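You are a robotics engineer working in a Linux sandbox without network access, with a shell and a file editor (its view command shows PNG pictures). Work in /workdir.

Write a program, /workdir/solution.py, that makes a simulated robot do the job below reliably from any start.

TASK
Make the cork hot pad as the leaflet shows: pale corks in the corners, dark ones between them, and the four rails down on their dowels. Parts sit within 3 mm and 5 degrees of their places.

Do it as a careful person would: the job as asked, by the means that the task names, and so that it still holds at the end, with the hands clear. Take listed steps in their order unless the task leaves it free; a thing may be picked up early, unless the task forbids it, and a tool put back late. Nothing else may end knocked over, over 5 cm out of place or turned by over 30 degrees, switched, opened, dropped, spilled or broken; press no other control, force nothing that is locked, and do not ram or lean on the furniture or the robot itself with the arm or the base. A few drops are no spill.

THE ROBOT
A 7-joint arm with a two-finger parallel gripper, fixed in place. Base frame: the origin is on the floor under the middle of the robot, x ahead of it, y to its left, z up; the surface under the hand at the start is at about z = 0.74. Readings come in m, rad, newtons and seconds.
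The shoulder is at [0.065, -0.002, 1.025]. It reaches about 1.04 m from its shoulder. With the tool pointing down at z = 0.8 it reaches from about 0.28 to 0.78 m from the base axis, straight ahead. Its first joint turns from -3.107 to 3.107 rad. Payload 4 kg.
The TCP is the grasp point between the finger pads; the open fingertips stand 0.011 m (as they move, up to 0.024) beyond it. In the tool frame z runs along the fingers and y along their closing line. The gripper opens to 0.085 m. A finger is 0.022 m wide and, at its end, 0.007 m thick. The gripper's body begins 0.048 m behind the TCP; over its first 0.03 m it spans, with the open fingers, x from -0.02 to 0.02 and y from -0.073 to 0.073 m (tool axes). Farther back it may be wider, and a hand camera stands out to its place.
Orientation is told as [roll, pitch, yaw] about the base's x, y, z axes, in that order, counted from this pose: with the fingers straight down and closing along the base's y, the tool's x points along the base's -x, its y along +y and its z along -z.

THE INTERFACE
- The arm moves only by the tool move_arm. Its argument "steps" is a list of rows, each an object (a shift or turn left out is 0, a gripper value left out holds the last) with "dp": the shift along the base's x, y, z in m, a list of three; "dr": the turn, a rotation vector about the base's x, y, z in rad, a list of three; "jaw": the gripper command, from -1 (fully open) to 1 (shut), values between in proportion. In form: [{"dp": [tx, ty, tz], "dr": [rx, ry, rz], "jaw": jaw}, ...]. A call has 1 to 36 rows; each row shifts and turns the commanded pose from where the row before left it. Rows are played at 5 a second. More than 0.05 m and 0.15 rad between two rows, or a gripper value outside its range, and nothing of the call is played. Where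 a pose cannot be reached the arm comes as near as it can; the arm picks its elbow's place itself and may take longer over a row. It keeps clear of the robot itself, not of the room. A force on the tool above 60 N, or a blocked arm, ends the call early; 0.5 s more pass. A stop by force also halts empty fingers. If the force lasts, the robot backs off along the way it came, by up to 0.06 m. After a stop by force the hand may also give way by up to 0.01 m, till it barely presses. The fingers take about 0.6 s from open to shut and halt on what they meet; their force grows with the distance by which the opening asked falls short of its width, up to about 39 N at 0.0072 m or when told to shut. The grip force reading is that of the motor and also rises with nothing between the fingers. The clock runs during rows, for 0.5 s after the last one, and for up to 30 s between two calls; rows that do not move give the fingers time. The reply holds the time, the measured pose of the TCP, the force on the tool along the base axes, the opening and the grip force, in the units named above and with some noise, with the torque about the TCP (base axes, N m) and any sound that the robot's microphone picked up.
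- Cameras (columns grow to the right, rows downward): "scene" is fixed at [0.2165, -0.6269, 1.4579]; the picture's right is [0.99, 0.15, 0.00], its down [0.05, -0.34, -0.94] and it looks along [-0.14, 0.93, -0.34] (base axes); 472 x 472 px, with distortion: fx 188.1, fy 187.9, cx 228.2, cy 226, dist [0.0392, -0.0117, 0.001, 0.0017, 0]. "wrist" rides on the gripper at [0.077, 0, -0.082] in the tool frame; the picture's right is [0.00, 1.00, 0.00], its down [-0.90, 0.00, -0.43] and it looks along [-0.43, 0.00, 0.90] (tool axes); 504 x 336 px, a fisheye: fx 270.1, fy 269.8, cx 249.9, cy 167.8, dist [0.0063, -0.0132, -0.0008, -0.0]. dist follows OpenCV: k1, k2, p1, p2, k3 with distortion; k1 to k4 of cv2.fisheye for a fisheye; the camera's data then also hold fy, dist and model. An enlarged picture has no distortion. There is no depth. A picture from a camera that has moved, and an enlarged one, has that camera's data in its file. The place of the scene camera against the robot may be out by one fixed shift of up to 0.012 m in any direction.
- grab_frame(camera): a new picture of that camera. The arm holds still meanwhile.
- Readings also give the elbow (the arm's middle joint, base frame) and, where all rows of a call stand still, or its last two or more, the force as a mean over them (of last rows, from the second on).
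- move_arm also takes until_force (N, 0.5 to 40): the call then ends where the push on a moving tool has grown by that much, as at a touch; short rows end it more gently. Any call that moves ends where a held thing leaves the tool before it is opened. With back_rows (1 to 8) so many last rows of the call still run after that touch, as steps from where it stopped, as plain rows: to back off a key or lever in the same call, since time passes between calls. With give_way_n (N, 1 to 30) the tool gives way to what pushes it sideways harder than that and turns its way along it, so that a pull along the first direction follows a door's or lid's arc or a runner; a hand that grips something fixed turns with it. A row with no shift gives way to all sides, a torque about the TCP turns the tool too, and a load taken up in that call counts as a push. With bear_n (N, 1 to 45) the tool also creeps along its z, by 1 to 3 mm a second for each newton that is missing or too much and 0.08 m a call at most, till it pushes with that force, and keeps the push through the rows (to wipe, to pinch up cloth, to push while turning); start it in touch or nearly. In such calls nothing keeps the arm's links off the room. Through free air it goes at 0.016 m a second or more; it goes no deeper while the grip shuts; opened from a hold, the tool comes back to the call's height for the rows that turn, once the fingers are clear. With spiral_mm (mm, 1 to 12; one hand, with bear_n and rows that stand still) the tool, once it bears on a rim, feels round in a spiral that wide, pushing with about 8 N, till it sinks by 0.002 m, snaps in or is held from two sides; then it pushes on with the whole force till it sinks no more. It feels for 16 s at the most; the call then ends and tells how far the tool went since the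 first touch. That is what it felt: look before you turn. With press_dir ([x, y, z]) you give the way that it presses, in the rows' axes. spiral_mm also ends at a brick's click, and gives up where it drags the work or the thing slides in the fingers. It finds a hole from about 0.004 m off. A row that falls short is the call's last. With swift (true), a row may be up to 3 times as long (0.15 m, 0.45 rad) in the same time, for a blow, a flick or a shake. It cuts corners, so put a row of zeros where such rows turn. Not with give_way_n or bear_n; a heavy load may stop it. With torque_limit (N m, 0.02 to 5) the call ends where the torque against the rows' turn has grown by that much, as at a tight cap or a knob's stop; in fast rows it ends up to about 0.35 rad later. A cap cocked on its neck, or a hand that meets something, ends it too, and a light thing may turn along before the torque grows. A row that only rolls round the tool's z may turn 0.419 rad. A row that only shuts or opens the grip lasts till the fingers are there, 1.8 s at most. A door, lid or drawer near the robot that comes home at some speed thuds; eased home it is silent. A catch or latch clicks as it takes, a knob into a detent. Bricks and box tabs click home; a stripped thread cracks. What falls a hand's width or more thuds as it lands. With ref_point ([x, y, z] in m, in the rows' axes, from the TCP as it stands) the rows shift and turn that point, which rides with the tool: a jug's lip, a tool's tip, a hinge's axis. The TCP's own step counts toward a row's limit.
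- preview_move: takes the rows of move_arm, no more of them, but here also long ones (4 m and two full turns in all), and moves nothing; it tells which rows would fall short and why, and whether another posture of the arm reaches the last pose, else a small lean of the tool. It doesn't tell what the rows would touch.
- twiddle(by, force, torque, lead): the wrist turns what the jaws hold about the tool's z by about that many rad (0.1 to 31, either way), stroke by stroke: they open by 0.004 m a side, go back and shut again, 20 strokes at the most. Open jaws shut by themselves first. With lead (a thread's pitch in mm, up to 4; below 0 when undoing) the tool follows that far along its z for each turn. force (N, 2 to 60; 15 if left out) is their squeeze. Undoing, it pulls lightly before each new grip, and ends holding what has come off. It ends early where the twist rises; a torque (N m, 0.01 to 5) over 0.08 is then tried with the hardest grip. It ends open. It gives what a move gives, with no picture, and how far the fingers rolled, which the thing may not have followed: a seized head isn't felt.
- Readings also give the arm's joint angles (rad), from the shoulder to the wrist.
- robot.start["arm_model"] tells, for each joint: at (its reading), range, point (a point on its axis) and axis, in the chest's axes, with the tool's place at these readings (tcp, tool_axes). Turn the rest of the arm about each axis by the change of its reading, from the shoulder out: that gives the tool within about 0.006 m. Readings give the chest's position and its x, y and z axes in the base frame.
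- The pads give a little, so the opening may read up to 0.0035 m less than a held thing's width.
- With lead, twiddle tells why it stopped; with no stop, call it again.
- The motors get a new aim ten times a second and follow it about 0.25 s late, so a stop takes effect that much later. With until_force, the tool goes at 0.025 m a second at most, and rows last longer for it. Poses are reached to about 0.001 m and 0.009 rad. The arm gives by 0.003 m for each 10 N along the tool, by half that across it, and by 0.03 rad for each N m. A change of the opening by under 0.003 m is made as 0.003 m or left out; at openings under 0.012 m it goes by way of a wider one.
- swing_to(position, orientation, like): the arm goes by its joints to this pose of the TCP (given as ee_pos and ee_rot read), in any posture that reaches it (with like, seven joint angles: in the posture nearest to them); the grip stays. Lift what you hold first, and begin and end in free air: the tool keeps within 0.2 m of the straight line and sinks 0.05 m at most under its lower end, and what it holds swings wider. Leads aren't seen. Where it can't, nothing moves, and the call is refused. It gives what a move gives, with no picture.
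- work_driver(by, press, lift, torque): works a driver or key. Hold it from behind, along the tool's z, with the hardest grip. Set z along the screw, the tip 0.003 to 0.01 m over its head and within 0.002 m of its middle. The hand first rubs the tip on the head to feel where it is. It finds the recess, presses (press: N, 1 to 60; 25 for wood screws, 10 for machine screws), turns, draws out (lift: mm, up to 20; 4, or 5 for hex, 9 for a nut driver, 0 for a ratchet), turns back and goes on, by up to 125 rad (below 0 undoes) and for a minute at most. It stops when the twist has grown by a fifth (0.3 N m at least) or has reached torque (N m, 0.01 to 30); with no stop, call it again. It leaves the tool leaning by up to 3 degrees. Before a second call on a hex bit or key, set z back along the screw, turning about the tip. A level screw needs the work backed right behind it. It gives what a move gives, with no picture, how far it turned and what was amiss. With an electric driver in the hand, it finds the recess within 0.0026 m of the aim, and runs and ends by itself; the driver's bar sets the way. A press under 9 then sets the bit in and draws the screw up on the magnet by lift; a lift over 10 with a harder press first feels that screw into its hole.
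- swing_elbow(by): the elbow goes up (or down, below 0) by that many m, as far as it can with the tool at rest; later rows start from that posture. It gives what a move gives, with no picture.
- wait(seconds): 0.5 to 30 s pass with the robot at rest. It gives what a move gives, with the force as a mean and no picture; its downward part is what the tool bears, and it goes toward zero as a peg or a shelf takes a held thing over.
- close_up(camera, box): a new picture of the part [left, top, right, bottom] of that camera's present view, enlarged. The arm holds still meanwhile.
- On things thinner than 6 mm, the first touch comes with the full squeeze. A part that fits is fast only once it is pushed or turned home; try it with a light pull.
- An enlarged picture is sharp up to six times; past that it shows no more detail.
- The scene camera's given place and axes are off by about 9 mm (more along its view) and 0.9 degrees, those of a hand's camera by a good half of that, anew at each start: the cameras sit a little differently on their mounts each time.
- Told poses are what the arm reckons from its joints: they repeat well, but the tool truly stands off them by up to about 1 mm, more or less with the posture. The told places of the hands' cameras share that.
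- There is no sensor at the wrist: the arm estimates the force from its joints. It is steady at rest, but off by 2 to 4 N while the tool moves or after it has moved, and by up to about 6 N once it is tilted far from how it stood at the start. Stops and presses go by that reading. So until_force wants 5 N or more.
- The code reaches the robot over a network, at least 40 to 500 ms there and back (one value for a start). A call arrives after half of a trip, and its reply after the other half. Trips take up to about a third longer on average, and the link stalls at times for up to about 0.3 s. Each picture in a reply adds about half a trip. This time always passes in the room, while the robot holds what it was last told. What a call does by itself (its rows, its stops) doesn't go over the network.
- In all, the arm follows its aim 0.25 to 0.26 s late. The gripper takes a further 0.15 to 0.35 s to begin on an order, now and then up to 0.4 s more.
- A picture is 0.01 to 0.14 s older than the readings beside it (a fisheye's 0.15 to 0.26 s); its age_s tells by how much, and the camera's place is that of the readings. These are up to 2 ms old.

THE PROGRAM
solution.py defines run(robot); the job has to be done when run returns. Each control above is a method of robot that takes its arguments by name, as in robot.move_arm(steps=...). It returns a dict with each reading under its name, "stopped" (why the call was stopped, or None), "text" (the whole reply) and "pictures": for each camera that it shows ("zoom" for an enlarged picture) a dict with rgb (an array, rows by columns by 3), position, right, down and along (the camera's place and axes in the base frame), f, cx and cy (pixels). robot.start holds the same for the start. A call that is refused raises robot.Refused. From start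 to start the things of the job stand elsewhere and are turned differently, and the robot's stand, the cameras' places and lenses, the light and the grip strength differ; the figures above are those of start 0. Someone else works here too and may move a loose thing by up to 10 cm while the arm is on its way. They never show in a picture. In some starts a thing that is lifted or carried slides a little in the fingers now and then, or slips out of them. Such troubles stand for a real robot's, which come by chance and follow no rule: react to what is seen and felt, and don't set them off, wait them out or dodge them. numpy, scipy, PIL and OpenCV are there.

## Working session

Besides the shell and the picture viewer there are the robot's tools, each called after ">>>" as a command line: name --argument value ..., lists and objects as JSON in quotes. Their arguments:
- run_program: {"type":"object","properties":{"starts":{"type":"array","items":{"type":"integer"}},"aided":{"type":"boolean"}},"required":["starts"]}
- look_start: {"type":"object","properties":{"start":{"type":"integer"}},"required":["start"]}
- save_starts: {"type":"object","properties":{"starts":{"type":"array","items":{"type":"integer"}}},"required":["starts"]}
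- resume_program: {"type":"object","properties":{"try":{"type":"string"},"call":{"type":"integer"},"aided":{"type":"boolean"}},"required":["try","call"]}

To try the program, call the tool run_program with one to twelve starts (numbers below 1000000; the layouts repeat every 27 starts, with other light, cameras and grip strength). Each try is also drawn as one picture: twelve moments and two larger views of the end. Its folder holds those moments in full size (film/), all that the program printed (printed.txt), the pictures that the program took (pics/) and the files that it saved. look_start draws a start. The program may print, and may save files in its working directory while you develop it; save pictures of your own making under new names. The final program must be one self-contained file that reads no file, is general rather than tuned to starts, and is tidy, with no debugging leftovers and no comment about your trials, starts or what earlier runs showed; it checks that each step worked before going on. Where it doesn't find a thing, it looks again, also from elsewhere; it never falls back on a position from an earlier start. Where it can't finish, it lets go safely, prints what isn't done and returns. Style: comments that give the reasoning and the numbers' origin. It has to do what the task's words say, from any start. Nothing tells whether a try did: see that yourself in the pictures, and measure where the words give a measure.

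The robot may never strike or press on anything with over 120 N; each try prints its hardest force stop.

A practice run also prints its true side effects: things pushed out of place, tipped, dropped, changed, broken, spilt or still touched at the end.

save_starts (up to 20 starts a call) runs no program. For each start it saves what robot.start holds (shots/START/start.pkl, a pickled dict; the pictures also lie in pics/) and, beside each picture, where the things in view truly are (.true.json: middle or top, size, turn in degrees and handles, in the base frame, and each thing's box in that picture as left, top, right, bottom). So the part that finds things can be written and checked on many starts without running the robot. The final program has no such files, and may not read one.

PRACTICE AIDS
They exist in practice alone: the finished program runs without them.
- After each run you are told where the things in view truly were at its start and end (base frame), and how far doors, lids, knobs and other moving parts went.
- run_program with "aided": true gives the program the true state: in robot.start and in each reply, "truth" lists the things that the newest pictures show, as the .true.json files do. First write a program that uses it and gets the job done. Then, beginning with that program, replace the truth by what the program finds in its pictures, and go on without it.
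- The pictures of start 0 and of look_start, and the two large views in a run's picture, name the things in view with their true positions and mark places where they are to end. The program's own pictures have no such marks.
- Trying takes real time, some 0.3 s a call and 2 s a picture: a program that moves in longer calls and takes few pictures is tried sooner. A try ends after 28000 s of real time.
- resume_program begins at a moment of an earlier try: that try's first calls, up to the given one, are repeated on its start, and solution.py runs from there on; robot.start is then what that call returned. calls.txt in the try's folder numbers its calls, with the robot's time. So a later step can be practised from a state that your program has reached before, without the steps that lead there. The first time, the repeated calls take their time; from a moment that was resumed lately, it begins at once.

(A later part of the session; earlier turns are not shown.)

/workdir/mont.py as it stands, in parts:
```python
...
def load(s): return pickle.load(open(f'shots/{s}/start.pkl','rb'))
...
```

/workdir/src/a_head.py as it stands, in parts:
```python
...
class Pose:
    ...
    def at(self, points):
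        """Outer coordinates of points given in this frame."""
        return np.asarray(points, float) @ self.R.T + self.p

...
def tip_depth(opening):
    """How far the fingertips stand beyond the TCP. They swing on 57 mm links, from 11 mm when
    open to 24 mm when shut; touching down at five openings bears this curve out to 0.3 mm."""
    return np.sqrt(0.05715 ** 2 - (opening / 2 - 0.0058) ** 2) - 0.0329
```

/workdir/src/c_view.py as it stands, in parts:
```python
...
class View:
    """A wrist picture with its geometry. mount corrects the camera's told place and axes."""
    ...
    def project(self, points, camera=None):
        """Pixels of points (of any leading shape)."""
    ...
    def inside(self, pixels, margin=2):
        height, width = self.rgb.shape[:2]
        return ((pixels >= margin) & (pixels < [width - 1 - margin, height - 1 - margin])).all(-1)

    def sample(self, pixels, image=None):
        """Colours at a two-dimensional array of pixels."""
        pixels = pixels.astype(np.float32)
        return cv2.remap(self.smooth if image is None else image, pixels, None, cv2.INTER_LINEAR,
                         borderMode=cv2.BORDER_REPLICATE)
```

```bash
cd /workdir; cat x4.py; cat geo.py; cat mm.py; cat lib0.py; nproc; free -g
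```

```text
import pickle
def run(robot):
    A=Arm(robot)
    T=robot.start['truth']; T=T['things'] if isinstance(T,dict) else T
    b=[t for t in T if t['name']=='hot pad base'][0]
    base=Pose.flat([*b['centre'][:2],0.74],np.radians(b['yaw']))
    log=dict(truth=T,cal=[],survey=[],start=robot.start['pictures'])
    az=A.azimuth(A.pose.p)
    A.swing(tool_pose(A.shoulder+heading(0.7)*0.45-[0,0,0.02],0.7-np.pi/2))
    tile=base.at([0,0,TILE_TOP])
    for dy,dist,pitch in ((0,0.22,-0.35),(0,0.22,0.35),(-90,0.24,0),(-180,0.22,0.35),(-180,0.22,-0.35)):
        R=about_z(base.yaw+np.radians(dy))@turn([0,pitch,0])@DOWN
        sight=R@CAMERA_AXES@unit(np.array([0,-0.15,1]))
        pose=A.leaned_into_reach(Pose(tile-sight*dist-R@CAMERA_AT,R),tile)
        ok=A.move(pose,rest=2)
        print(ok,A.stopped,A.joints,np.round(A.pose.p-pose.p,4))
        log['cal'].append(robot.close_up(camera='wrist',box=[90,0,410,290])['pictures']['zoom'])
    for x in (0.42,0.24,0.06,-0.12,-0.30):
        pose=tool_pose(base.at([x-0.077,-0.10,0.22]),base.yaw-np.pi)
        pose=A.leaned_into_reach(pose,base.at([x-0.15,-0.10,0]))
        ok=A.move(pose,rest=2); j=A.joints.copy(); A.raise_elbow()
        print(ok,A.stopped,j,A.joints,np.round(A.pose.p-pose.p,4))
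        log['survey'].append(robot.grab_frame(camera='wrist')['pictures']['wrist'])
    pickle.dump(log,open('log.pkl','wb'))
import pickle,numpy as np,cv2,sys
from lib0 import *
from scipy.optimize import least_squares
from scipy.ndimage import map_coordinates, gaussian_filter
run=sys.argv[1]; idx=eval(sys.argv[2]); b0=eval(sys.argv[3]); useee=len(sys.argv)>4
L=pickle.load(open(f'runs/{run}/log.pkl','rb'))
MR=np.array([[0,1,0],[-0.9027,0,-0.4301],[-0.4301,0,0.9027]]).T
def cam(e,h):
    p=e['pic'];Rc=np.array([p['right'],p['down'],p['along']]).T; c=p['position']
    if useee: Rc=e['R']@MR; c=e['p']+e['R']@[0.0765,0,-0.0817]
    return c+Rc@h[:3],Rc@rv(h[3:6])
def proj(e,h,X):
    c,R=cam(e,h);v=(X-c)@R;p=e['pic'];return v[:,:2]/v[:,2:]*p['f']*(1+h[6])+[p['cx'],p['cy']]
def dots(e):
    im=e['pic']['rgb'].astype(float)
    lab=cv2.cvtColor(e['pic']['rgb'],cv2.COLOR_RGB2LAB)[...,2].astype(float)-128
    out=[]
    for m in (lab<-7,(lab>44)&(im[...,1]>0.7*im[...,0])):
        n,l,st,ce=cv2.connectedComponentsWithStats(cv2.morphologyEx(m.astype(np.uint8),cv2.MORPH_OPEN,np.ones((3,3))))
        out+= [ce[i] for i in range(1,n) if st[i,4]>60 and 0.68<st[i,4]/st[i,2]/st[i,3]<0.86]
    return np.array(out)
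G=dict(d=0.0124,rb=0.0053,ry=0.00575,bo=0.0219,bi=0.0201,ht=0.028,plate=0.098,hp=0.008,wo=0.0793,hw=0.017,pitch=0.052,wt=0.0025)
def model(g):
    P=[];T=[];K=[]
    a=np.linspace(0,2*np.pi,24,endpoint=False)
    for c,r in [((0,0),g['ry'])]+[((g['d']*i,g['d']*j),g['rb']) for i,j in((1,0),(-1,0),(0,1),(0,-1))]:
        P.append(np.c_[c[0]+r*np.cos(a),c[1]+r*np.sin(a),a*0+g['ht']]);T.append(np.c_[-np.sin(a),np.cos(a),a*0]);K+=[0]*24
    for k in range(4):
        Q=Rz(k*np.pi/2)
        for off,half,z,kk in((g['bo'],.018,g['ht'],0),(g['bi'],.018,g['ht'],0),(g['plate'],.09,g['hp'],1),(g['wo'],.075,g['hw'],2),(g['wo']-g['wt'],.075,g['hw'],2),(g['pitch']/2+g['wt']/2,.075,g['hw'],2),(g['pitch']/2-g['wt']/2,.075,g['hw'],2)):
            s=np.linspace(-half,half,24)
            P.append(np.c_[s,s*0+off,s*0+z]@Q.T);T.append(np.c_[s*0+1,s*0,s*0]@Q.T);K+=[kk]*24
    return np.vstack(P),np.vstack(T),np.array(K)
FW=1e4
names=list(G); free=['d','rb','ry','bo','bi']
def unpack(x):
    g=dict(G); g.update(zip(free,x[11:])); return x[:7],x[7:11],g
def world(b,P): return P@Rz(b[3]).T+b[:3]
x=np.r_[np.zeros(7),b0[0],b0[1],0.74,np.radians(b0[2]),[G[k] for k in free]]
D={i:dots(L[i]) for i in idx}
def f0(y):
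    r=[]
    for i in idx:
        if len(D[i])!=5: continue
        d=0.0124;P=np.array([[0,0,.028],[d,0,.028],[-d,0,.028],[0,d,.028],[0,-d,.028]])
        u=proj(L[i],np.r_[y[:6],0],world(y[6:],P))
        dd=D[i]; j=np.linalg.norm((u-u.mean(0))[:,None]-(dd-dd.mean(0))[None],axis=2).argmin(1)
        r+=list(((u-dd[j])/L[i]['pic']['f']).ravel())
    return np.r_[r,y[:3]*0.01,y[3:6]*0.01,(y[6:]-x[7:11])*[.01,.01,.1,.001]]
print({i:len(D[i]) for i in idx})
y=least_squares(f0,np.r_[np.zeros(6),x[7:11]]).x; x[:6]=y[:6]; x[7:11]=y[6:];print(np.round(y,4),np.round(f0(y)*1e3,1))
def measure(e,h,b,g,rng,kinds):
    P,T,K=model(g); X=world(b,P);u=proj(e,h,X);t=proj(e,h,X+T@Rz(b[3]).T*1e-4)-u;t/=np.linalg.norm(t,axis=1)[:,None];n=np.c_[t[:,1],-t[:,0]]
    c,_=cam(e,h); dist=np.linalg.norm(X-c,axis=1); sc=e['pic']['f']/dist
    s=np.linspace(-1,1,41)[None]*rng*sc[:,None]; U=u[:,None]+s[...,None]*n[:,None]
    im=gaussian_filter(e['pic']['rgb'].astype(float),(0.8,0.8,0))
    pr=np.stack([map_coordinates(im[...,k],[U[...,1],U[...,0]],order=3) for k in range(3)],-1)
    gr=np.linalg.norm(np.gradient(pr,axis=1),axis=2); j=gr.argmax(1)
    ok=(j>0)&(j<40)&(U.min((1,2))>2)&(U.max((1,2))<501)&np.isin(K,kinds)&(gr.max(1)/(s[:,1]-s[:,0])>4)
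    j=j.clip(1,39);r=np.arange(len(j));a,bb,cc=gr[r,j-1],gr[r,j],gr[r,j+1];off=s[r,j]+(a-cc)/(2*(a-2*bb+cc)-1e-9)*(s[:,1]-s[:,0])
    return ok,u+off[:,None]*n,n,sc
for it,(rng,kinds) in enumerate([(0.0006,[0])]*6+[(0.0015,[0,1])]*3+[(0.001,[0,1,2])]*4):
    if it==6: free+=['hp']; x=np.r_[x,G['hp']]
    if it==9: free+=['wo','hw','pitch','wt']; x=np.r_[x,G['wo'],G['hw'],G['pitch'],G['wt']]
    h,b,g=unpack(x); M={i:measure(L[i],h,b,g,rng,kinds) for i in idx}
    def f(x,split=False):
        h,b,g=unpack(x);X=world(b,model(g)[0]);r=[]
        for i in idx:
            ok,m,n,sc=M[i]; r.append((((proj(L[i],h,X)-m)*n).sum(1)/sc*1e3)[ok])
        return r if split else np.concatenate(r+[x[:6]*10,[x[6]*FW]])
    x=least_squares(f,x,loss='cauchy',f_scale=0.2,x_scale=1e-3).x
    if it in(5,8,12):
        h,b,g=unpack(x);print(it,'h',np.round(h*1e3,2),'b',np.round(b[:3],4),np.degrees(b[3]).round(2),{k:round(float(g[k])*1e3,2) for k in free},[round(float(np.median(abs(r))),3) for r in f(x,True)])
pickle.dump((h,b,g),open(f'runs/{run}/fit.pkl','wb'))
ims=[]
for i in idx:
    im=cv2.resize(L[i]['pic']['rgb'][...,::-1],None,fx=1.5,fy=1.5,interpolation=cv2.INTER_CUBIC).copy()
    P=model(g)[0]; a=np.linspace(0,6.28,12)
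    for k in range(4):
        for dx in(-0.0695,0.0505):
            for z,r in((0.008,0.003),(0.02,0.002)): P=np.vstack([P,np.c_[-dx+r*np.cos(a),a*0-0.0885+r*np.sin(a),a*0+z]@Rz(k*np.pi/2).T])
    for u in (proj(L[i],h,world(b,P))+0.5)*1.5-0.5:
        if abs(u).max()<2000: cv2.circle(im,(int(u[0]*16),int(u[1]*16)),12,(0,255,0),-1,cv2.LINE_AA,4)
    cv2.imwrite(f'v/g{i}.png',im)
import sys,cv2,numpy as np
out,cols,sc=sys.argv[1],int(sys.argv[2]),float(sys.argv[3])
ims=[cv2.resize(cv2.imread(f),None,fx=sc,fy=sc,interpolation=cv2.INTER_CUBIC if sc>1 else cv2.INTER_AREA) for f in sys.argv[4:]]
H=max(i.shape[0] for i in ims);W=max(i.shape[1] for i in ims)
ims=[cv2.putText(cv2.copyMakeBorder(i,0,H-i.shape[0],0,W-i.shape[1],0),f.split('/')[-1][:-4],(4,14),0,.5,(0,255,0)) for i,f in zip(ims,sys.argv[4:])]
while len(ims)%cols: ims.append(ims[0]*0)
cv2.imwrite(out,np.vstack([np.hstack(ims[i:i+cols]) for i in range(0,len(ims),cols)]))
import numpy as np, pickle, cv2
from scipy.spatial.transform import Rotation as Ro
R0=np.diag([-1.,1.,-1.])
def rot(r): return Ro.from_euler('xyz',r).as_matrix()@R0
def eul(R): return Ro.from_matrix(R@R0).as_euler('xyz')
def rv(v): return Ro.from_rotvec(v).as_matrix()
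def Rz(a): return rv([0,0,a])
class Arm:
    def __init__(s,robot):
        s.r=robot; s.last=robot.start; s.log=[]
        m=robot.start['arm_model']; s.m=m
        s.chest=np.array(robot.start['chest position'])
        s.upd(robot.start)
    def upd(s,r):
        s.last=r; s.p=np.array(r['ee_pos']); s.R=rot(r['ee_rot']); s.q=np.array(r['joint angles'])
    def fk(s,q):
        m=s.m; R=np.eye(3); t=np.zeros(3)
        for i in range(7):
            A=rv(np.array(m['axis'][i])/np.linalg.norm(m['axis'][i])*(q[i]-m['at'][i])); p=np.array(m['point'][i])
            t=t+R@(p-A@p); R=R@A
        return R@np.array(m['tcp'])+t+s.chest, R@np.array(m['tool_axes']).T
    def like(s,p,R):
        from scipy.optimize import least_squares
        az=np.arctan2(p[1],p[0]-0.06); yaw=eul(R)[2]
        j7=(np.pi-az+yaw+np.pi)%(2*np.pi)-np.pi
        q0=np.array([az,0.7,0,1.2,0,1.2,j7])
        def f(q):
            a,B=s.fk(q)
            return np.r_[a-p,0.3*Ro.from_matrix(B@R.T).as_rotvec(),0.01*q[2]]
        r=least_squares(f,q0); return r.x
    def swing(s,p,R):
        q=s.like(np.array(p),R)
        r=s.r.swing_to(position=list(map(float,p)),orientation=list(map(float,eul(R))),like=list(map(float,q)))
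        s.upd(r); print('swing',np.round(q,2),s.q,np.round(s.p-p,4),r['stopped'],r['time_s']); return r
    def go(s,p,R=None,jaw=None,step=0.04,extra=0,**kw):
        R=s.R if R is None else R
        dp=np.array(p)-s.p; dr=Ro.from_matrix(R@s.R.T).as_rotvec()
        n=int(max(1,np.ceil(np.linalg.norm(dp)/step),np.ceil(np.linalg.norm(dr)/0.14)))
        rows=[dict(dp=list(map(float,dp/n)),dr=list(map(float,dr/n))) for i in range(n)]+[dict(dp=[0,0,0]) for i in range(extra)]
        if jaw is not None: rows[0]['jaw']=float(jaw)
        r=s.r.move_arm(steps=rows,**kw); s.upd(r)
        print('go',np.round(p,4),'err mm',np.round((s.p-p)*1e3,1),'deg',np.round(np.degrees(Ro.from_matrix(R@s.R.T).as_rotvec()),2),r['stopped'],r['time_s'],r['ft_force'],r['opening'],r['finger_force'],list(r.get('pictures',{})))
        return r
    def shot(s,box=None,cam='wrist'):
        r=s.r.grab_frame(camera=cam) if box is None else s.r.close_up(camera=cam,box=box)
        pic=list(r['pictures'].values())[0]
        s.log.append(dict(pic=pic,p=s.p.copy(),R=s.R.copy(),q=s.q.copy(),box=box,truth=r.get('truth'),opening=s.last['opening']))
        return pic
    def save(s): pickle.dump(s.log,open('log.pkl','wb'))
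def truth(robot,name):
    T=robot.start['truth']
    T=T['things'] if isinstance(T,dict) else T
    return [t for t in T if t['name']==name]
2
               total        used        free      shared  buff/cache   available
Mem:               3           0           3           0           0           3
Swap:              0           0           0
```

```bash
cd /workdir; ls runs/008_start33 runs/008_start33/pics; python3 - <<'E'
import pickle,cv2,numpy as np
for s in (33,43,52,42):
    L=pickle.load(open(f'runs/008_start{s}/log.pkl','rb'))
    for i,p in enumerate(L['survey']): cv2.imwrite(f'v/s{s}_{i}.png',p['rgb'][...,::-1])
    for i,p in enumerate(L['cal']): cv2.imwrite(f'v/c{s}_{i}.png',p['rgb'][...,::-1])
    cv2.imwrite(f'v/st{s}.png',L['start']['wrist']['rgb'][...,::-1])
print(L['truth'][:3]); print({k:v for k,v in L['survey'][0].items() if k!='rgb'})
E
python3 mm.py v/m.png 3 1 v/s33_{0,1,2,3,4}.png v/st33.png v/s42_{0,1,2,3,4}.png v/st42.png; python3 mm.py v/m2.png 5 0.6 v/c33_?.png v/c43_?.png v/c52_?.png v/c42_?.png
```

```text
runs/008_start33:
calls.txt
film
film.png
log.pkl
pics
printed.txt
solution.py

runs/008_start33/pics:
000_scene.json
000_scene.png
000_wrist.json
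000_wrist.png
004_zoom.json
004_zoom.png
006_zoom.json
006_zoom.png
009_zoom.json
009_zoom.png
011_zoom.json
011_zoom.png
014_zoom.json
014_zoom.png
016_wrist.json
016_wrist.png
019_wrist.json
019_wrist.png
021_wrist.json
021_wrist.png
023_wrist.json
023_wrist.png
026_wrist.json
026_wrist.png
[{'name': 'hot pad base', 'centre': [0.571, 0.388, 0.754], 'size': [0.196, 0.196, 0.028], 'yaw': -41.0, 'tilt': 0, 'foot_top_z': [0.74, 0.768]}, {'name': 'frame rail', 'centre': [0.474, 0.269, 0.748], 'size': [0.176, 0.018, 0.016], 'yaw': -45.0, 'tilt': 0, 'foot_top_z': [0.74, 0.756]}, {'name': 'frame rail', 'centre': [0.481, 0.186, 0.748], 'size': [0.176, 0.018, 0.016], 'yaw': -39.0, 'tilt': 0, 'foot_top_z': [0.74, 0.756]}]
{'position': array([0.804 , 0.0334, 1.0465]), 'right': array([-0.6522, -0.7563, -0.0504]), 'down': array([-0.7071,  0.5831,  0.4002]), 'along': array([-0.2732,  0.2966, -0.9151]), 'f': 270.1, 'cx': 249.9, 'cy': 167.8, 'fy': 269.8, 'dist': array([ 0.0063, -0.0132, -0.0008, -0.    ]), 'model': 'fisheye', 'age_s': 0.226}
```

View /workdir/v/m.png

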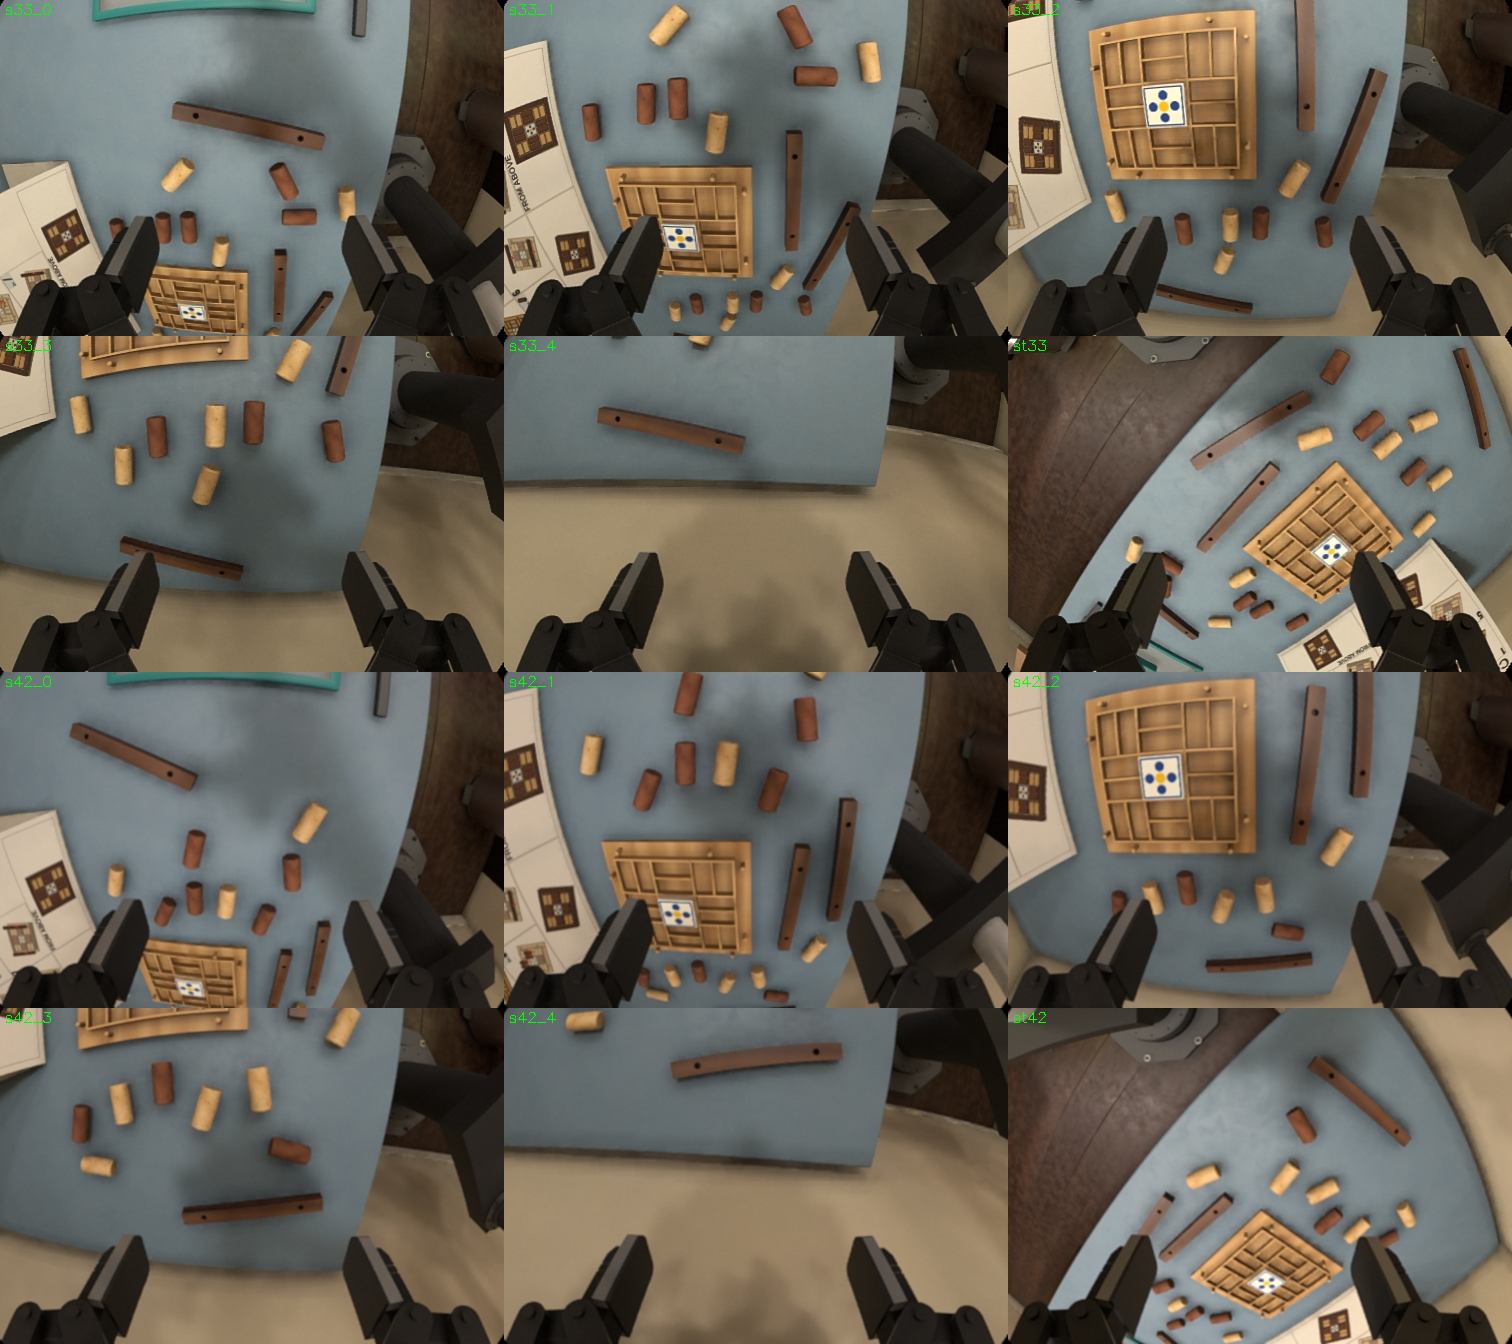

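View /workdir/v/m2.png

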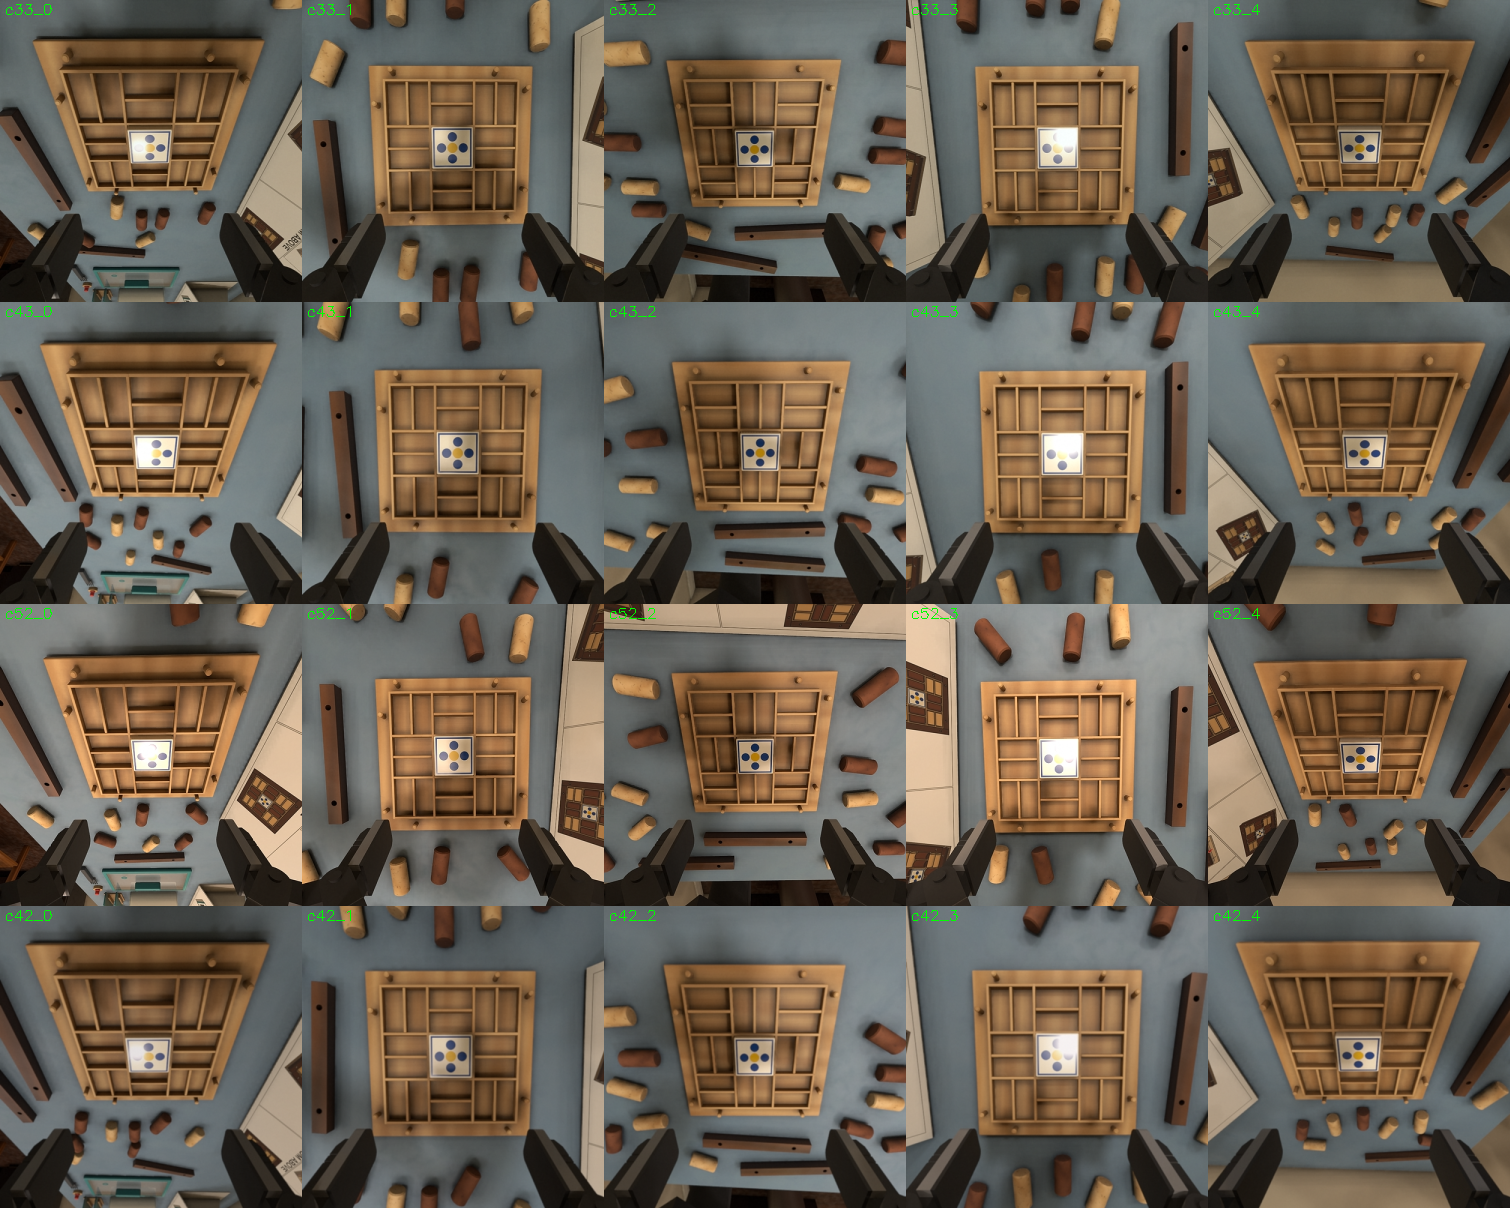

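```bash
cd /workdir; cat > core.py <<'E'
import glob
_src=''.join(open(f).read()+'\n\n' for f in sorted(glob.glob('/workdir/src/[a-y]_*.py')))
open('/tmp/_all.py','w').write(_src)
exec(compile(_src,'/tmp/_all.py','exec'))
E
python3 - <<'E'
from core import *
import pickle,json
print(json.load(open(glob.glob('shots/3/pics/*wrist*.true.json')[0])).__class__)
T=json.load(open(glob.glob('shots/3/pics/*scene*.true.json')[0])); T=T['things'] if isinstance(T,dict) else T
print([t['name'] for t in T])
for s in range(27):
    S=pickle.load(open(f'shots/{s}/start.pkl','rb')); V=View(S['pictures']['wrist'])
    T=json.load(open(glob.glob(f'shots/{s}/pics/*scene*.true.json')[0])); T=T['things'] if isinstance(T,dict) else T
    im=V.smooth; r=np.log((im[...,0]+2)/(im[...,2]+2)); ok=(im.sum(2)>150)
    t=r[ok&(r<0.0)]
    out={}
    for th in T:
        u=V.project(np.array(th['centre'])+[0,0,0.008])
        if V.inside(u,20) and u[1]<200:
            c=V.sample(u[None,None])[0,0]; out.setdefault(th['name'][:6],[]).append((np.log(c[0]/c[2]),c[1]/c[0]))
    print(s,'table',np.percentile(t,[5,50,90]).round(2),round(len(t)/r.size,2),{k:np.median(v,0).round(2).tolist() for k,v in out.items() if k!='hot pa'}, np.round(S['ee_pos'],2), np.round(np.degrees(S['ee_rot'])))
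E
```

```text
<class 'dict'>
['hot pad base', 'frame rail', 'frame rail', 'frame rail', 'frame rail', 'pale wine cork', 'pale wine cork', 'pale wine cork', 'pale wine cork', 'pale wine cork', 'pale wine cork', 'pale wine cork', 'pale wine cork', 'dark wine cork', 'dark wine cork', 'dark wine cork']
0 table [-0.18 -0.15 -0.11] 0.43 {'frame ': [0.5799999833106995, 0.7200000286102295], 'pale w': [0.6899999976158142, 0.7699999809265137], 'dark w': [0.8500000238418579, 0.6100000143051147]} [0.25 0.39 1.01] [0. 0. 0.]
1 table [-0.06 -0.03 -0.01] 0.32 {'frame ': [0.75, 0.6600000262260437], 'pale w': [0.7599999904632568, 0.75]} [0.41 0.3  1.08] [0. 0. 0.]
2 table [-0.24 -0.2  -0.13] 0.36 {'frame ': [0.5199999809265137, 0.7400000095367432], 'pale w': [0.5299999713897705, 0.8299999833106995]} [0.45 0.1  1.06] [0. 0. 0.]
3 table [-0.15 -0.12 -0.08] 0.38 {'frame ': [0.38999998569488525, 0.7900000214576721], 'pale w': [0.6600000262260437, 0.7799999713897705], 'dark w': [0.8700000047683716, 0.6000000238418579]} [0.32 0.33 1.07] [0. 0. 0.]
4 table [-0.17 -0.13 -0.1 ] 0.47 {'frame ': [0.4000000059604645, 0.7799999713897705], 'pale w': [0.6700000166893005, 0.800000011920929]} [0.5  0.13 1.  ] [0. 0. 0.]
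5 table [-0.14 -0.1  -0.06] 0.42 {'pale w': [0.6299999952316284, 0.800000011920929]} [0.54 0.04 1.  ] [0. 0. 0.]
6 table [-0.22 -0.05 -0.03] 0.23 {'frame ': [-0.05999999865889549, 1.059999942779541], 'pale w': [-0.009999999776482582, 1.0299999713897705]} [ 0.49 -0.05  1.08] [0. 0. 0.]
7 table [-0.08 -0.05 -0.02] 0.31 {'frame ': [0.5199999809265137, 0.7599999904632568], 'pale w': [0.5299999713897705, 0.8199999928474426]} [0.45 0.1  1.03] [0. 0. 0.]
8 table [-0.11 -0.08 -0.05] 0.44 {'pale w': [0.6700000166893005, 0.7900000214576721], 'dark w': [0.9200000166893005, 0.5899999737739563]} [0.43 0.3  1.01] [0. 0. 0.]
9 table [-0.18 -0.15 -0.1 ] 0.36 {'frame ': [0.09000000357627869, 0.9599999785423279], 'pale w': [0.4300000071525574, 0.8500000238418579], 'dark w': [0.550000011920929, 0.7200000286102295]} [0.15 0.41 1.06] [0. 0. 0.]
10 table [-0.1  -0.07 -0.04] 0.4 {'frame ': [0.8799999952316284, 0.6499999761581421], 'pale w': [0.6700000166893005, 0.7900000214576721], 'dark w': [0.9200000166893005, 0.5899999737739563]} [0.17 0.43 1.  ] [ 0. -0.  0.]
11 table [-0.08 -0.05 -0.01] 0.36 {'frame ': [0.5199999809265137, 0.7300000190734863], 'pale w': [0.7599999904632568, 0.75], 'dark w': [0.949999988079071, 0.5899999737739563]} [0.22 0.4  1.04] [0. 0. 0.]
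12 table [-0.08 -0.05 -0.02] 0.38 {'frame ': [0.5699999928474426, 0.7300000190734863], 'pale w': [0.7300000190734863, 0.7699999809265137], 'dark w': [0.9700000286102295, 0.5799999833106995]} [0.36 0.29 1.06] [0. 0. 0.]
13 table [-0.13 -0.09 -0.06] 0.4 {'frame ': [0.7900000214576721, 0.6600000262260437], 'pale w': [0.6899999976158142, 0.7900000214576721]} [0.54 0.02 0.98] [-0. -0.  0.]
14 table [-0.15 -0.12 -0.08] 0.3 {'frame ': [0.8799999952316284, 0.6200000047683716], 'pale w': [0.6499999761581421, 0.7699999809265137], 'dark w': [0.550000011920929, 0.6899999976158142]} [0.17 0.43 1.04] [0. 0. 0.]
15 table [-0.43 -0.03 -0.  ] 0.03 {'frame ': [0.9599999785423279, 0.6000000238418579], 'pale w': [0.8399999737739563, 0.7099999785423279]} [ 0.53 -0.07  1.01] [ 0. -0.  0.]
16 table [-0.28 -0.22 -0.1 ] 0.32 {'frame ': [0.23999999463558197, 0.8799999952316284], 'pale w': [0.33000001311302185, 0.9200000166893005]} [ 0.46 -0.02  1.07] [0. 0. 0.]
17 table [-0.14 -0.11 -0.07] 0.39 {'frame ': [0.10999999940395355, 0.9399999976158142], 'pale w': [0.23999999463558197, 0.9200000166893005], 'dark w': [-0.009999999776482582, 1.0099999904632568]} [0.35 0.3  0.98] [0. 0. 0.]
18 table [-0.27 -0.17 -0.1 ] 0.38 {'pale w': [0.49000000953674316, 0.8399999737739563]} [ 0.54 -0.05  1.02] [ 0. -0.  0.]
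19 table [-0.17 -0.14 -0.09] 0.34 {'frame ': [0.10000000149011612, 0.949999988079071], 'pale w': [0.6899999976158142, 0.800000011920929], 'dark w': [0.8600000143051147, 0.6100000143051147]} [0.12 0.4  1.06] [0. 0. 0.]
20 table [-0.11 -0.07 -0.04] 0.41 {'frame ': [0.46000000834465027, 0.75], 'pale w': [0.6600000262260437, 0.7799999713897705], 'dark w': [0.8600000143051147, 0.6100000143051147]} [0.42 0.18 1.09] [0. 0. 0.]
21 table [-0.17 -0.13 -0.09] 0.4 {'pale w': [0.6899999976158142, 0.7699999809265137], 'dark w': [0.8899999856948853, 0.6000000238418579]} [0.45 0.1  1.09] [ 0. -0.  0.]
22 table [-0.15 -0.11 -0.08] 0.41 {'pale w': [0.6299999952316284, 0.8100000023841858], 'dark w': [0.8799999952316284, 0.6000000238418579]} [0.47 0.13 1.03] [0. 0. 0.]
23 table [-0.08 -0.06 -0.03] 0.28 {'frame ': [0.8399999737739563, 0.6399999856948853], 'dark w': [0.949999988079071, 0.5799999833106995]} [0.18 0.42 0.99] [ 0. -0.  0.]
24 table [-0.16 -0.13 -0.1 ] 0.38 {'frame ': [0.27000001072883606, 0.8600000143051147], 'pale w': [-0.07999999821186066, 1.090000033378601], 'dark w': [-0.12999999523162842, 1.1200000047683716]} [0.35 0.3  1.  ] [ 0. -0. -0.]
25 table [-0.21 -0.11 -0.08] 0.24 {'frame ': [0.09000000357627869, 0.949999988079071], 'pale w': [0.10000000149011612, 0.9800000190734863]} [ 0.43 -0.04  1.08] [0. 0. 0.]
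26 table [-0.1  -0.07 -0.03] 0.42 {'frame ': [0.27000001072883606, 0.8600000143051147], 'pale w': [0.6200000047683716, 0.7799999713897705], 'dark w': [0.009999999776482582, 1.0]} [0.44 0.3  1.01] [0. 0. 0.]
```

```bash
cd /workdir; python3 - <<'E'
import pickle,glob,numpy as np
for r in ('005_start3','006_start2','007_start3'):
    L=pickle.load(open(f'runs/{r}/log.pkl','rb'))
    print(r,[(i,e['box'],e.get('opening')) for i,e in enumerate(L)])
E
ls runs/002_start1 runs/003_start6 runs/003_start6/pics
```

```text
005_start3 [(0, None, 0.0851), (1, [102, 68, 402, 268], 0.0851), (2, [150, 100, 250, 167], 0.0851), (3, [250, 100, 350, 167], 0.0851), (4, None, 0.0851), (5, [102, 68, 402, 268], 0.0851), (6, [150, 100, 250, 167], 0.0851), (7, [250, 100, 350, 167], 0.0851), (8, None, 0.0851), (9, [102, 68, 402, 268], 0.0851), (10, [150, 100, 250, 167], 0.0851), (11, [250, 100, 350, 167], 0.0851), (12, None, 0.0851), (13, [102, 68, 402, 268], 0.0851), (14, [150, 100, 250, 167], 0.0851), (15, [250, 100, 350, 167], 0.0851), (16, None, 0.0851), (17, [102, 40, 402, 240], 0.0851)]
006_start2 [(0, [0, 0, 504, 336], 0.0851), (1, [113, 127, 253, 267], 0.0851), (2, [102, 18, 402, 318], 0.0851), (3, [204, 123, 294, 213], 0.0851), (4, [298, 11, 378, 91], 0.0851), (5, [102, 18, 402, 318], 0.0851), (6, [205, 122, 295, 212], 0.0851), (7, [112, 123, 252, 263], 0.0851), (8, [102, 18, 402, 318], 0.0851), (9, [204, 124, 294, 214], 0.0851), (10, [102, 18, 402, 318], 0.0851), (11, [204, 122, 294, 212], 0.0851), (12, [298, 11, 378, 91], 0.0851), (13, [102, 18, 402, 318], 0.0851), (14, [298, 118, 382, 202], 0.0851), (15, [117, 131, 201, 215], 0.0851), (16, [208, 126, 292, 210], 0.0851), (17, [199, 116, 299, 216], 0.0851), (18, [160, 156, 340, 336], 0.0644), (19, [160, 156, 340, 336], 0.0512), (20, [160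, 156, 340, 336], 0.0423), (21, [160, 156, 340, 336], 0.0344), (22, [160, 156, 340, 336], 0.0213), (23, [160, 156, 340, 336], 0.0084), (24, [160, 156, 340, 336], 0.0), (25, [160, 156, 340, 336], 0.0851)]
007_start3 [(0, [195, 113, 305, 223], 0.0851), (1, [195, 113, 305, 223], 0.0851), (2, [195, 113, 305, 223], 0.0851), (3, [195, 113, 305, 223], 0.0851), (4, [195, 113, 305, 223], 0.0851), (5, [195, 113, 305, 223], 0.0851), (6, [195, 113, 305, 223], 0.0851), (7, [195, 113, 305, 223], 0.0851), (8, [195, 113, 305, 223], 0.0851), (9, [195, 113, 305, 223], 0.0851), (10, [195, 113, 305, 223], 0.0851), (11, [195, 113, 305, 223], 0.0851), (12, [195, 113, 305, 223], 0.0851), (13, [195, 113, 305, 223], 0.0851), (14, [160, 156, 340, 336], 0.0), (15, [160, 156, 340, 336], 0.018), (16, [160, 156, 340, 336], 0.0299), (17, [160, 156, 340, 336], 0.0), (18, [160, 156, 340, 336], 0.0455), (19, [160, 156, 340, 336], 0.0576), (20, [160, 156, 340, 336], 0.0704)]
runs/002_start1:
pics

runs/003_start6:
calls.txt
film
film.png
pics
printed.txt
solution.py

runs/003_start6/pics:
000_scene.json
000_scene.png
000_wrist.json
000_wrist.png
001_zoom.json
001_zoom.png
002_zoom.json
002_zoom.png
003_zoom.json
003_zoom.png
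004_zoom.json
004_zoom.png
005_zoom.json
005_zoom.png
006_wrist.json
006_wrist.png
```

```bash
cd /workdir; cat > t_hand.py <<'E'
from core import *
import pickle
def finger(opening):
    o,d=opening/2,tip_depth(opening)
    # sections: z, inner y, outer y, half width
    return [(d,o,o+.007,.011),(d-.008,o,o+.009,.011),(d-.012,o,o+.016,.011),(d-.038,o,o+.020,.011),(d-.040,o-.003,o+.028,.02),(d-.052,o-.003,o+.032,.02),(-.048,0.0,.073,.02),(-.078,0.0,.073,.02)]
L=pickle.load(open('runs/006_start2/log.pkl','rb'))
S=pickle.load(open('runs/008_start33/log.pkl','rb'))
items=[(S['survey'][4],.085)]+[(L[i]['pic'],L[i]['opening']) for i in (19,20,22,24)]
for n,(p,o) in enumerate(items):
    V=View(p); im=(255*(V.rgb[...,::-1]/255.)**0.6).astype(np.uint8).copy()
    for s in(1,-1):
        P=np.array([[(x*w,s*y,z) for x,y in((1,a),(1,b),(-1,b),(-1,a))] for z,a,b,w in finger(o)])
        U=V.project(V.tool.at(P)).astype(np.int32)
        for u in U: cv2.polylines(im,[u],True,(0,255,0),1)
        for k in range(4): cv2.polylines(im,[U[:,k]],False,(0,255,255),1)
    cv2.imwrite(f'v/h{n}.png',im)
E
python3 t_hand.py; python3 mm.py v/m.png 3 1 v/h[0-4].png
```

```text
Traceback (most recent call last):
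  File "/workdir/t_hand.py", line 16, in <module>
    for k in range(4): cv2.polylines(im,[U[:,k]],False,(0,255,255),1)
                       ~~~~~~~~~~~~~^^^^^^^^^^^^^^^^^^^^^^^^^^^^^^^^^
cv2.error: OpenCV(4.12.0) /io/opencv/modules/imgproc/src/drawing.cpp:2458: error: (-215:Assertion failed) p.checkVector(2, CV_32S) >= 0 in function 'polylines'

[ WARN:0@0.007] global loadsave.cpp:275 findDecoder imread_('v/h[0-4].png'): can't open/read file: check file path/integrity
Traceback (most recent call last):
  File "/workdir/mm.py", line 3, in <module>
    ims=[cv2.resize(cv2.imread(f),None,fx=sc,fy=sc,interpolation=cv2.INTER_CUBIC if sc>1 else cv2.INTER_AREA) for f in sys.argv[4:]]
         ~~~~~~~~~~^^^^^^^^^^^^^^^^^^^^^^^^^^^^^^^^^^^^^^^^^^^^^^^^^^^^^^^^^^^^^^^^^^^^^^^^^^^^^^^^^^^^^^^^^^
cv2.error: OpenCV(4.12.0) /io/opencv/modules/imgproc/src/resize.cpp:4208: error: (-215:Assertion failed) !ssize.empty() in function 'resize'
```

View /workdir/v/m.png

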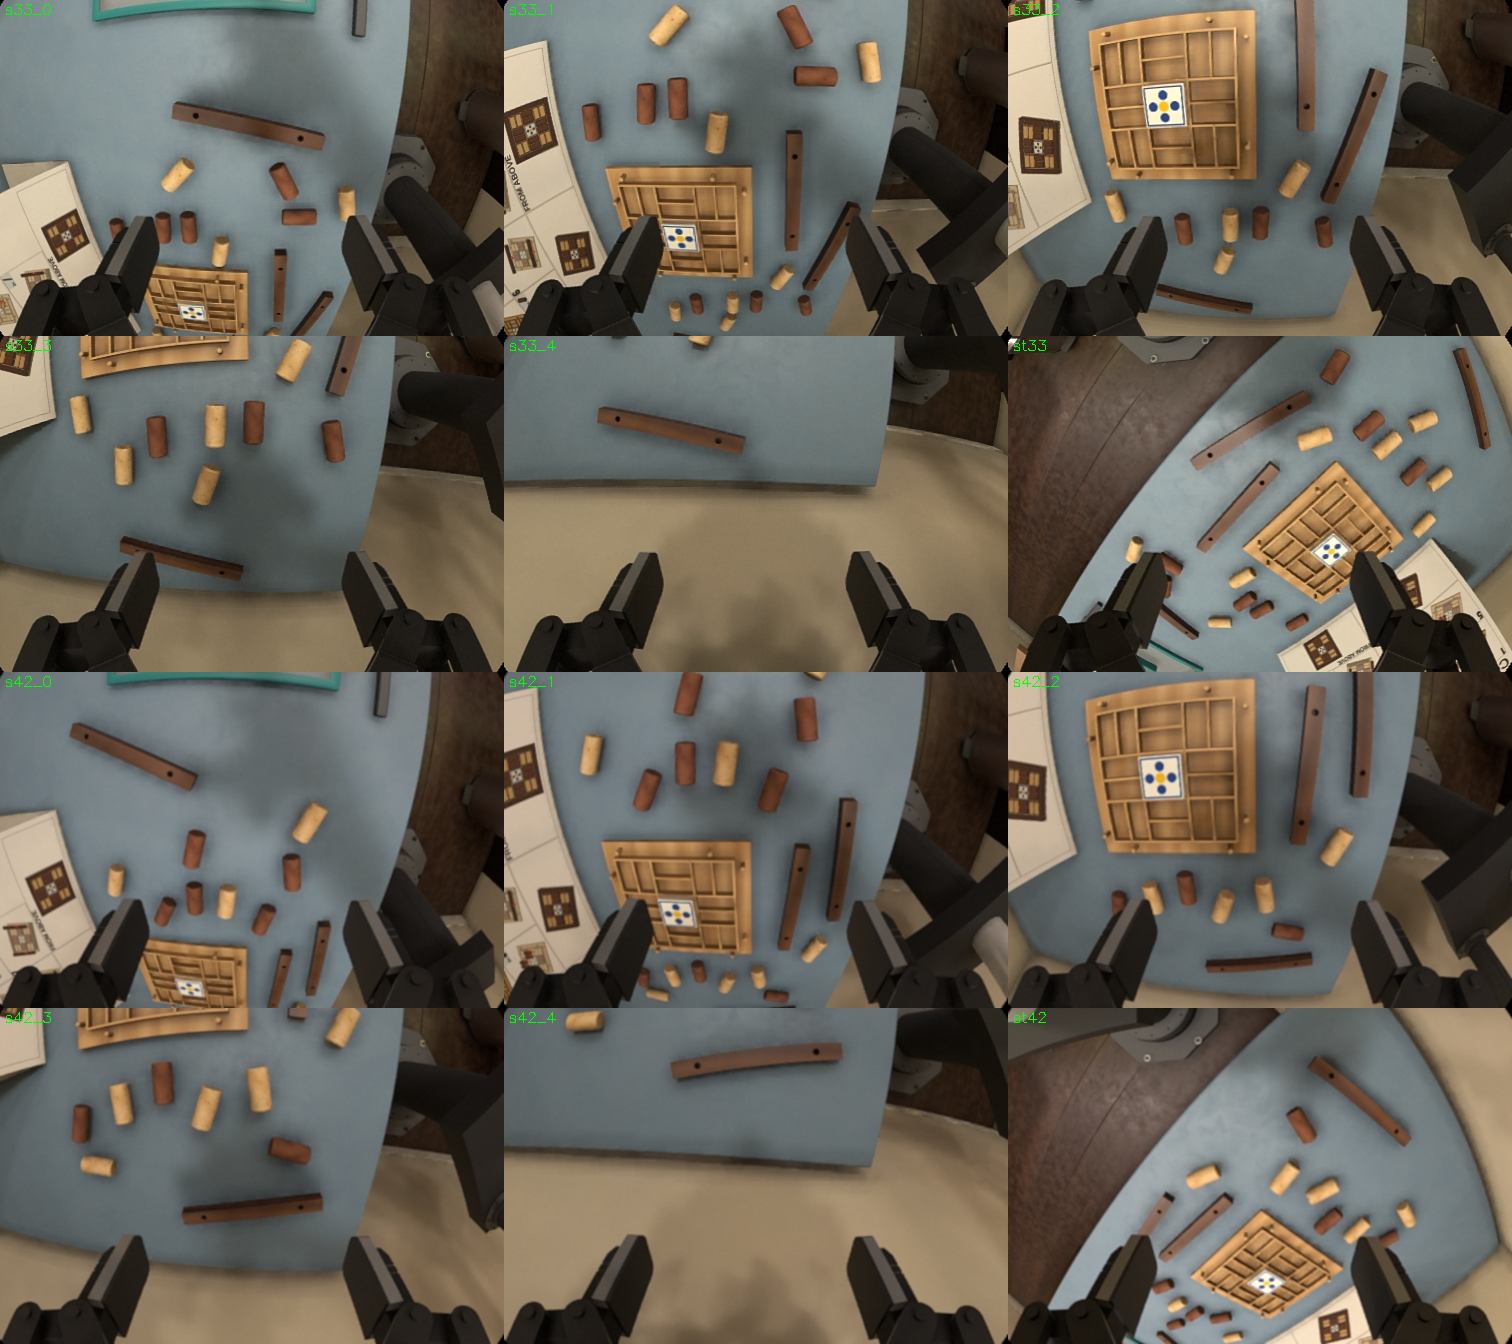

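```bash
cd /workdir; sed -i 's/\[U\[:,k\]\]/[U[:,k].copy()]/' t_hand.py; rm v/m.png; python3 t_hand.py && python3 mm.py v/m.png 3 0.8 v/h[0-2].png
```

```text
(no output)
```

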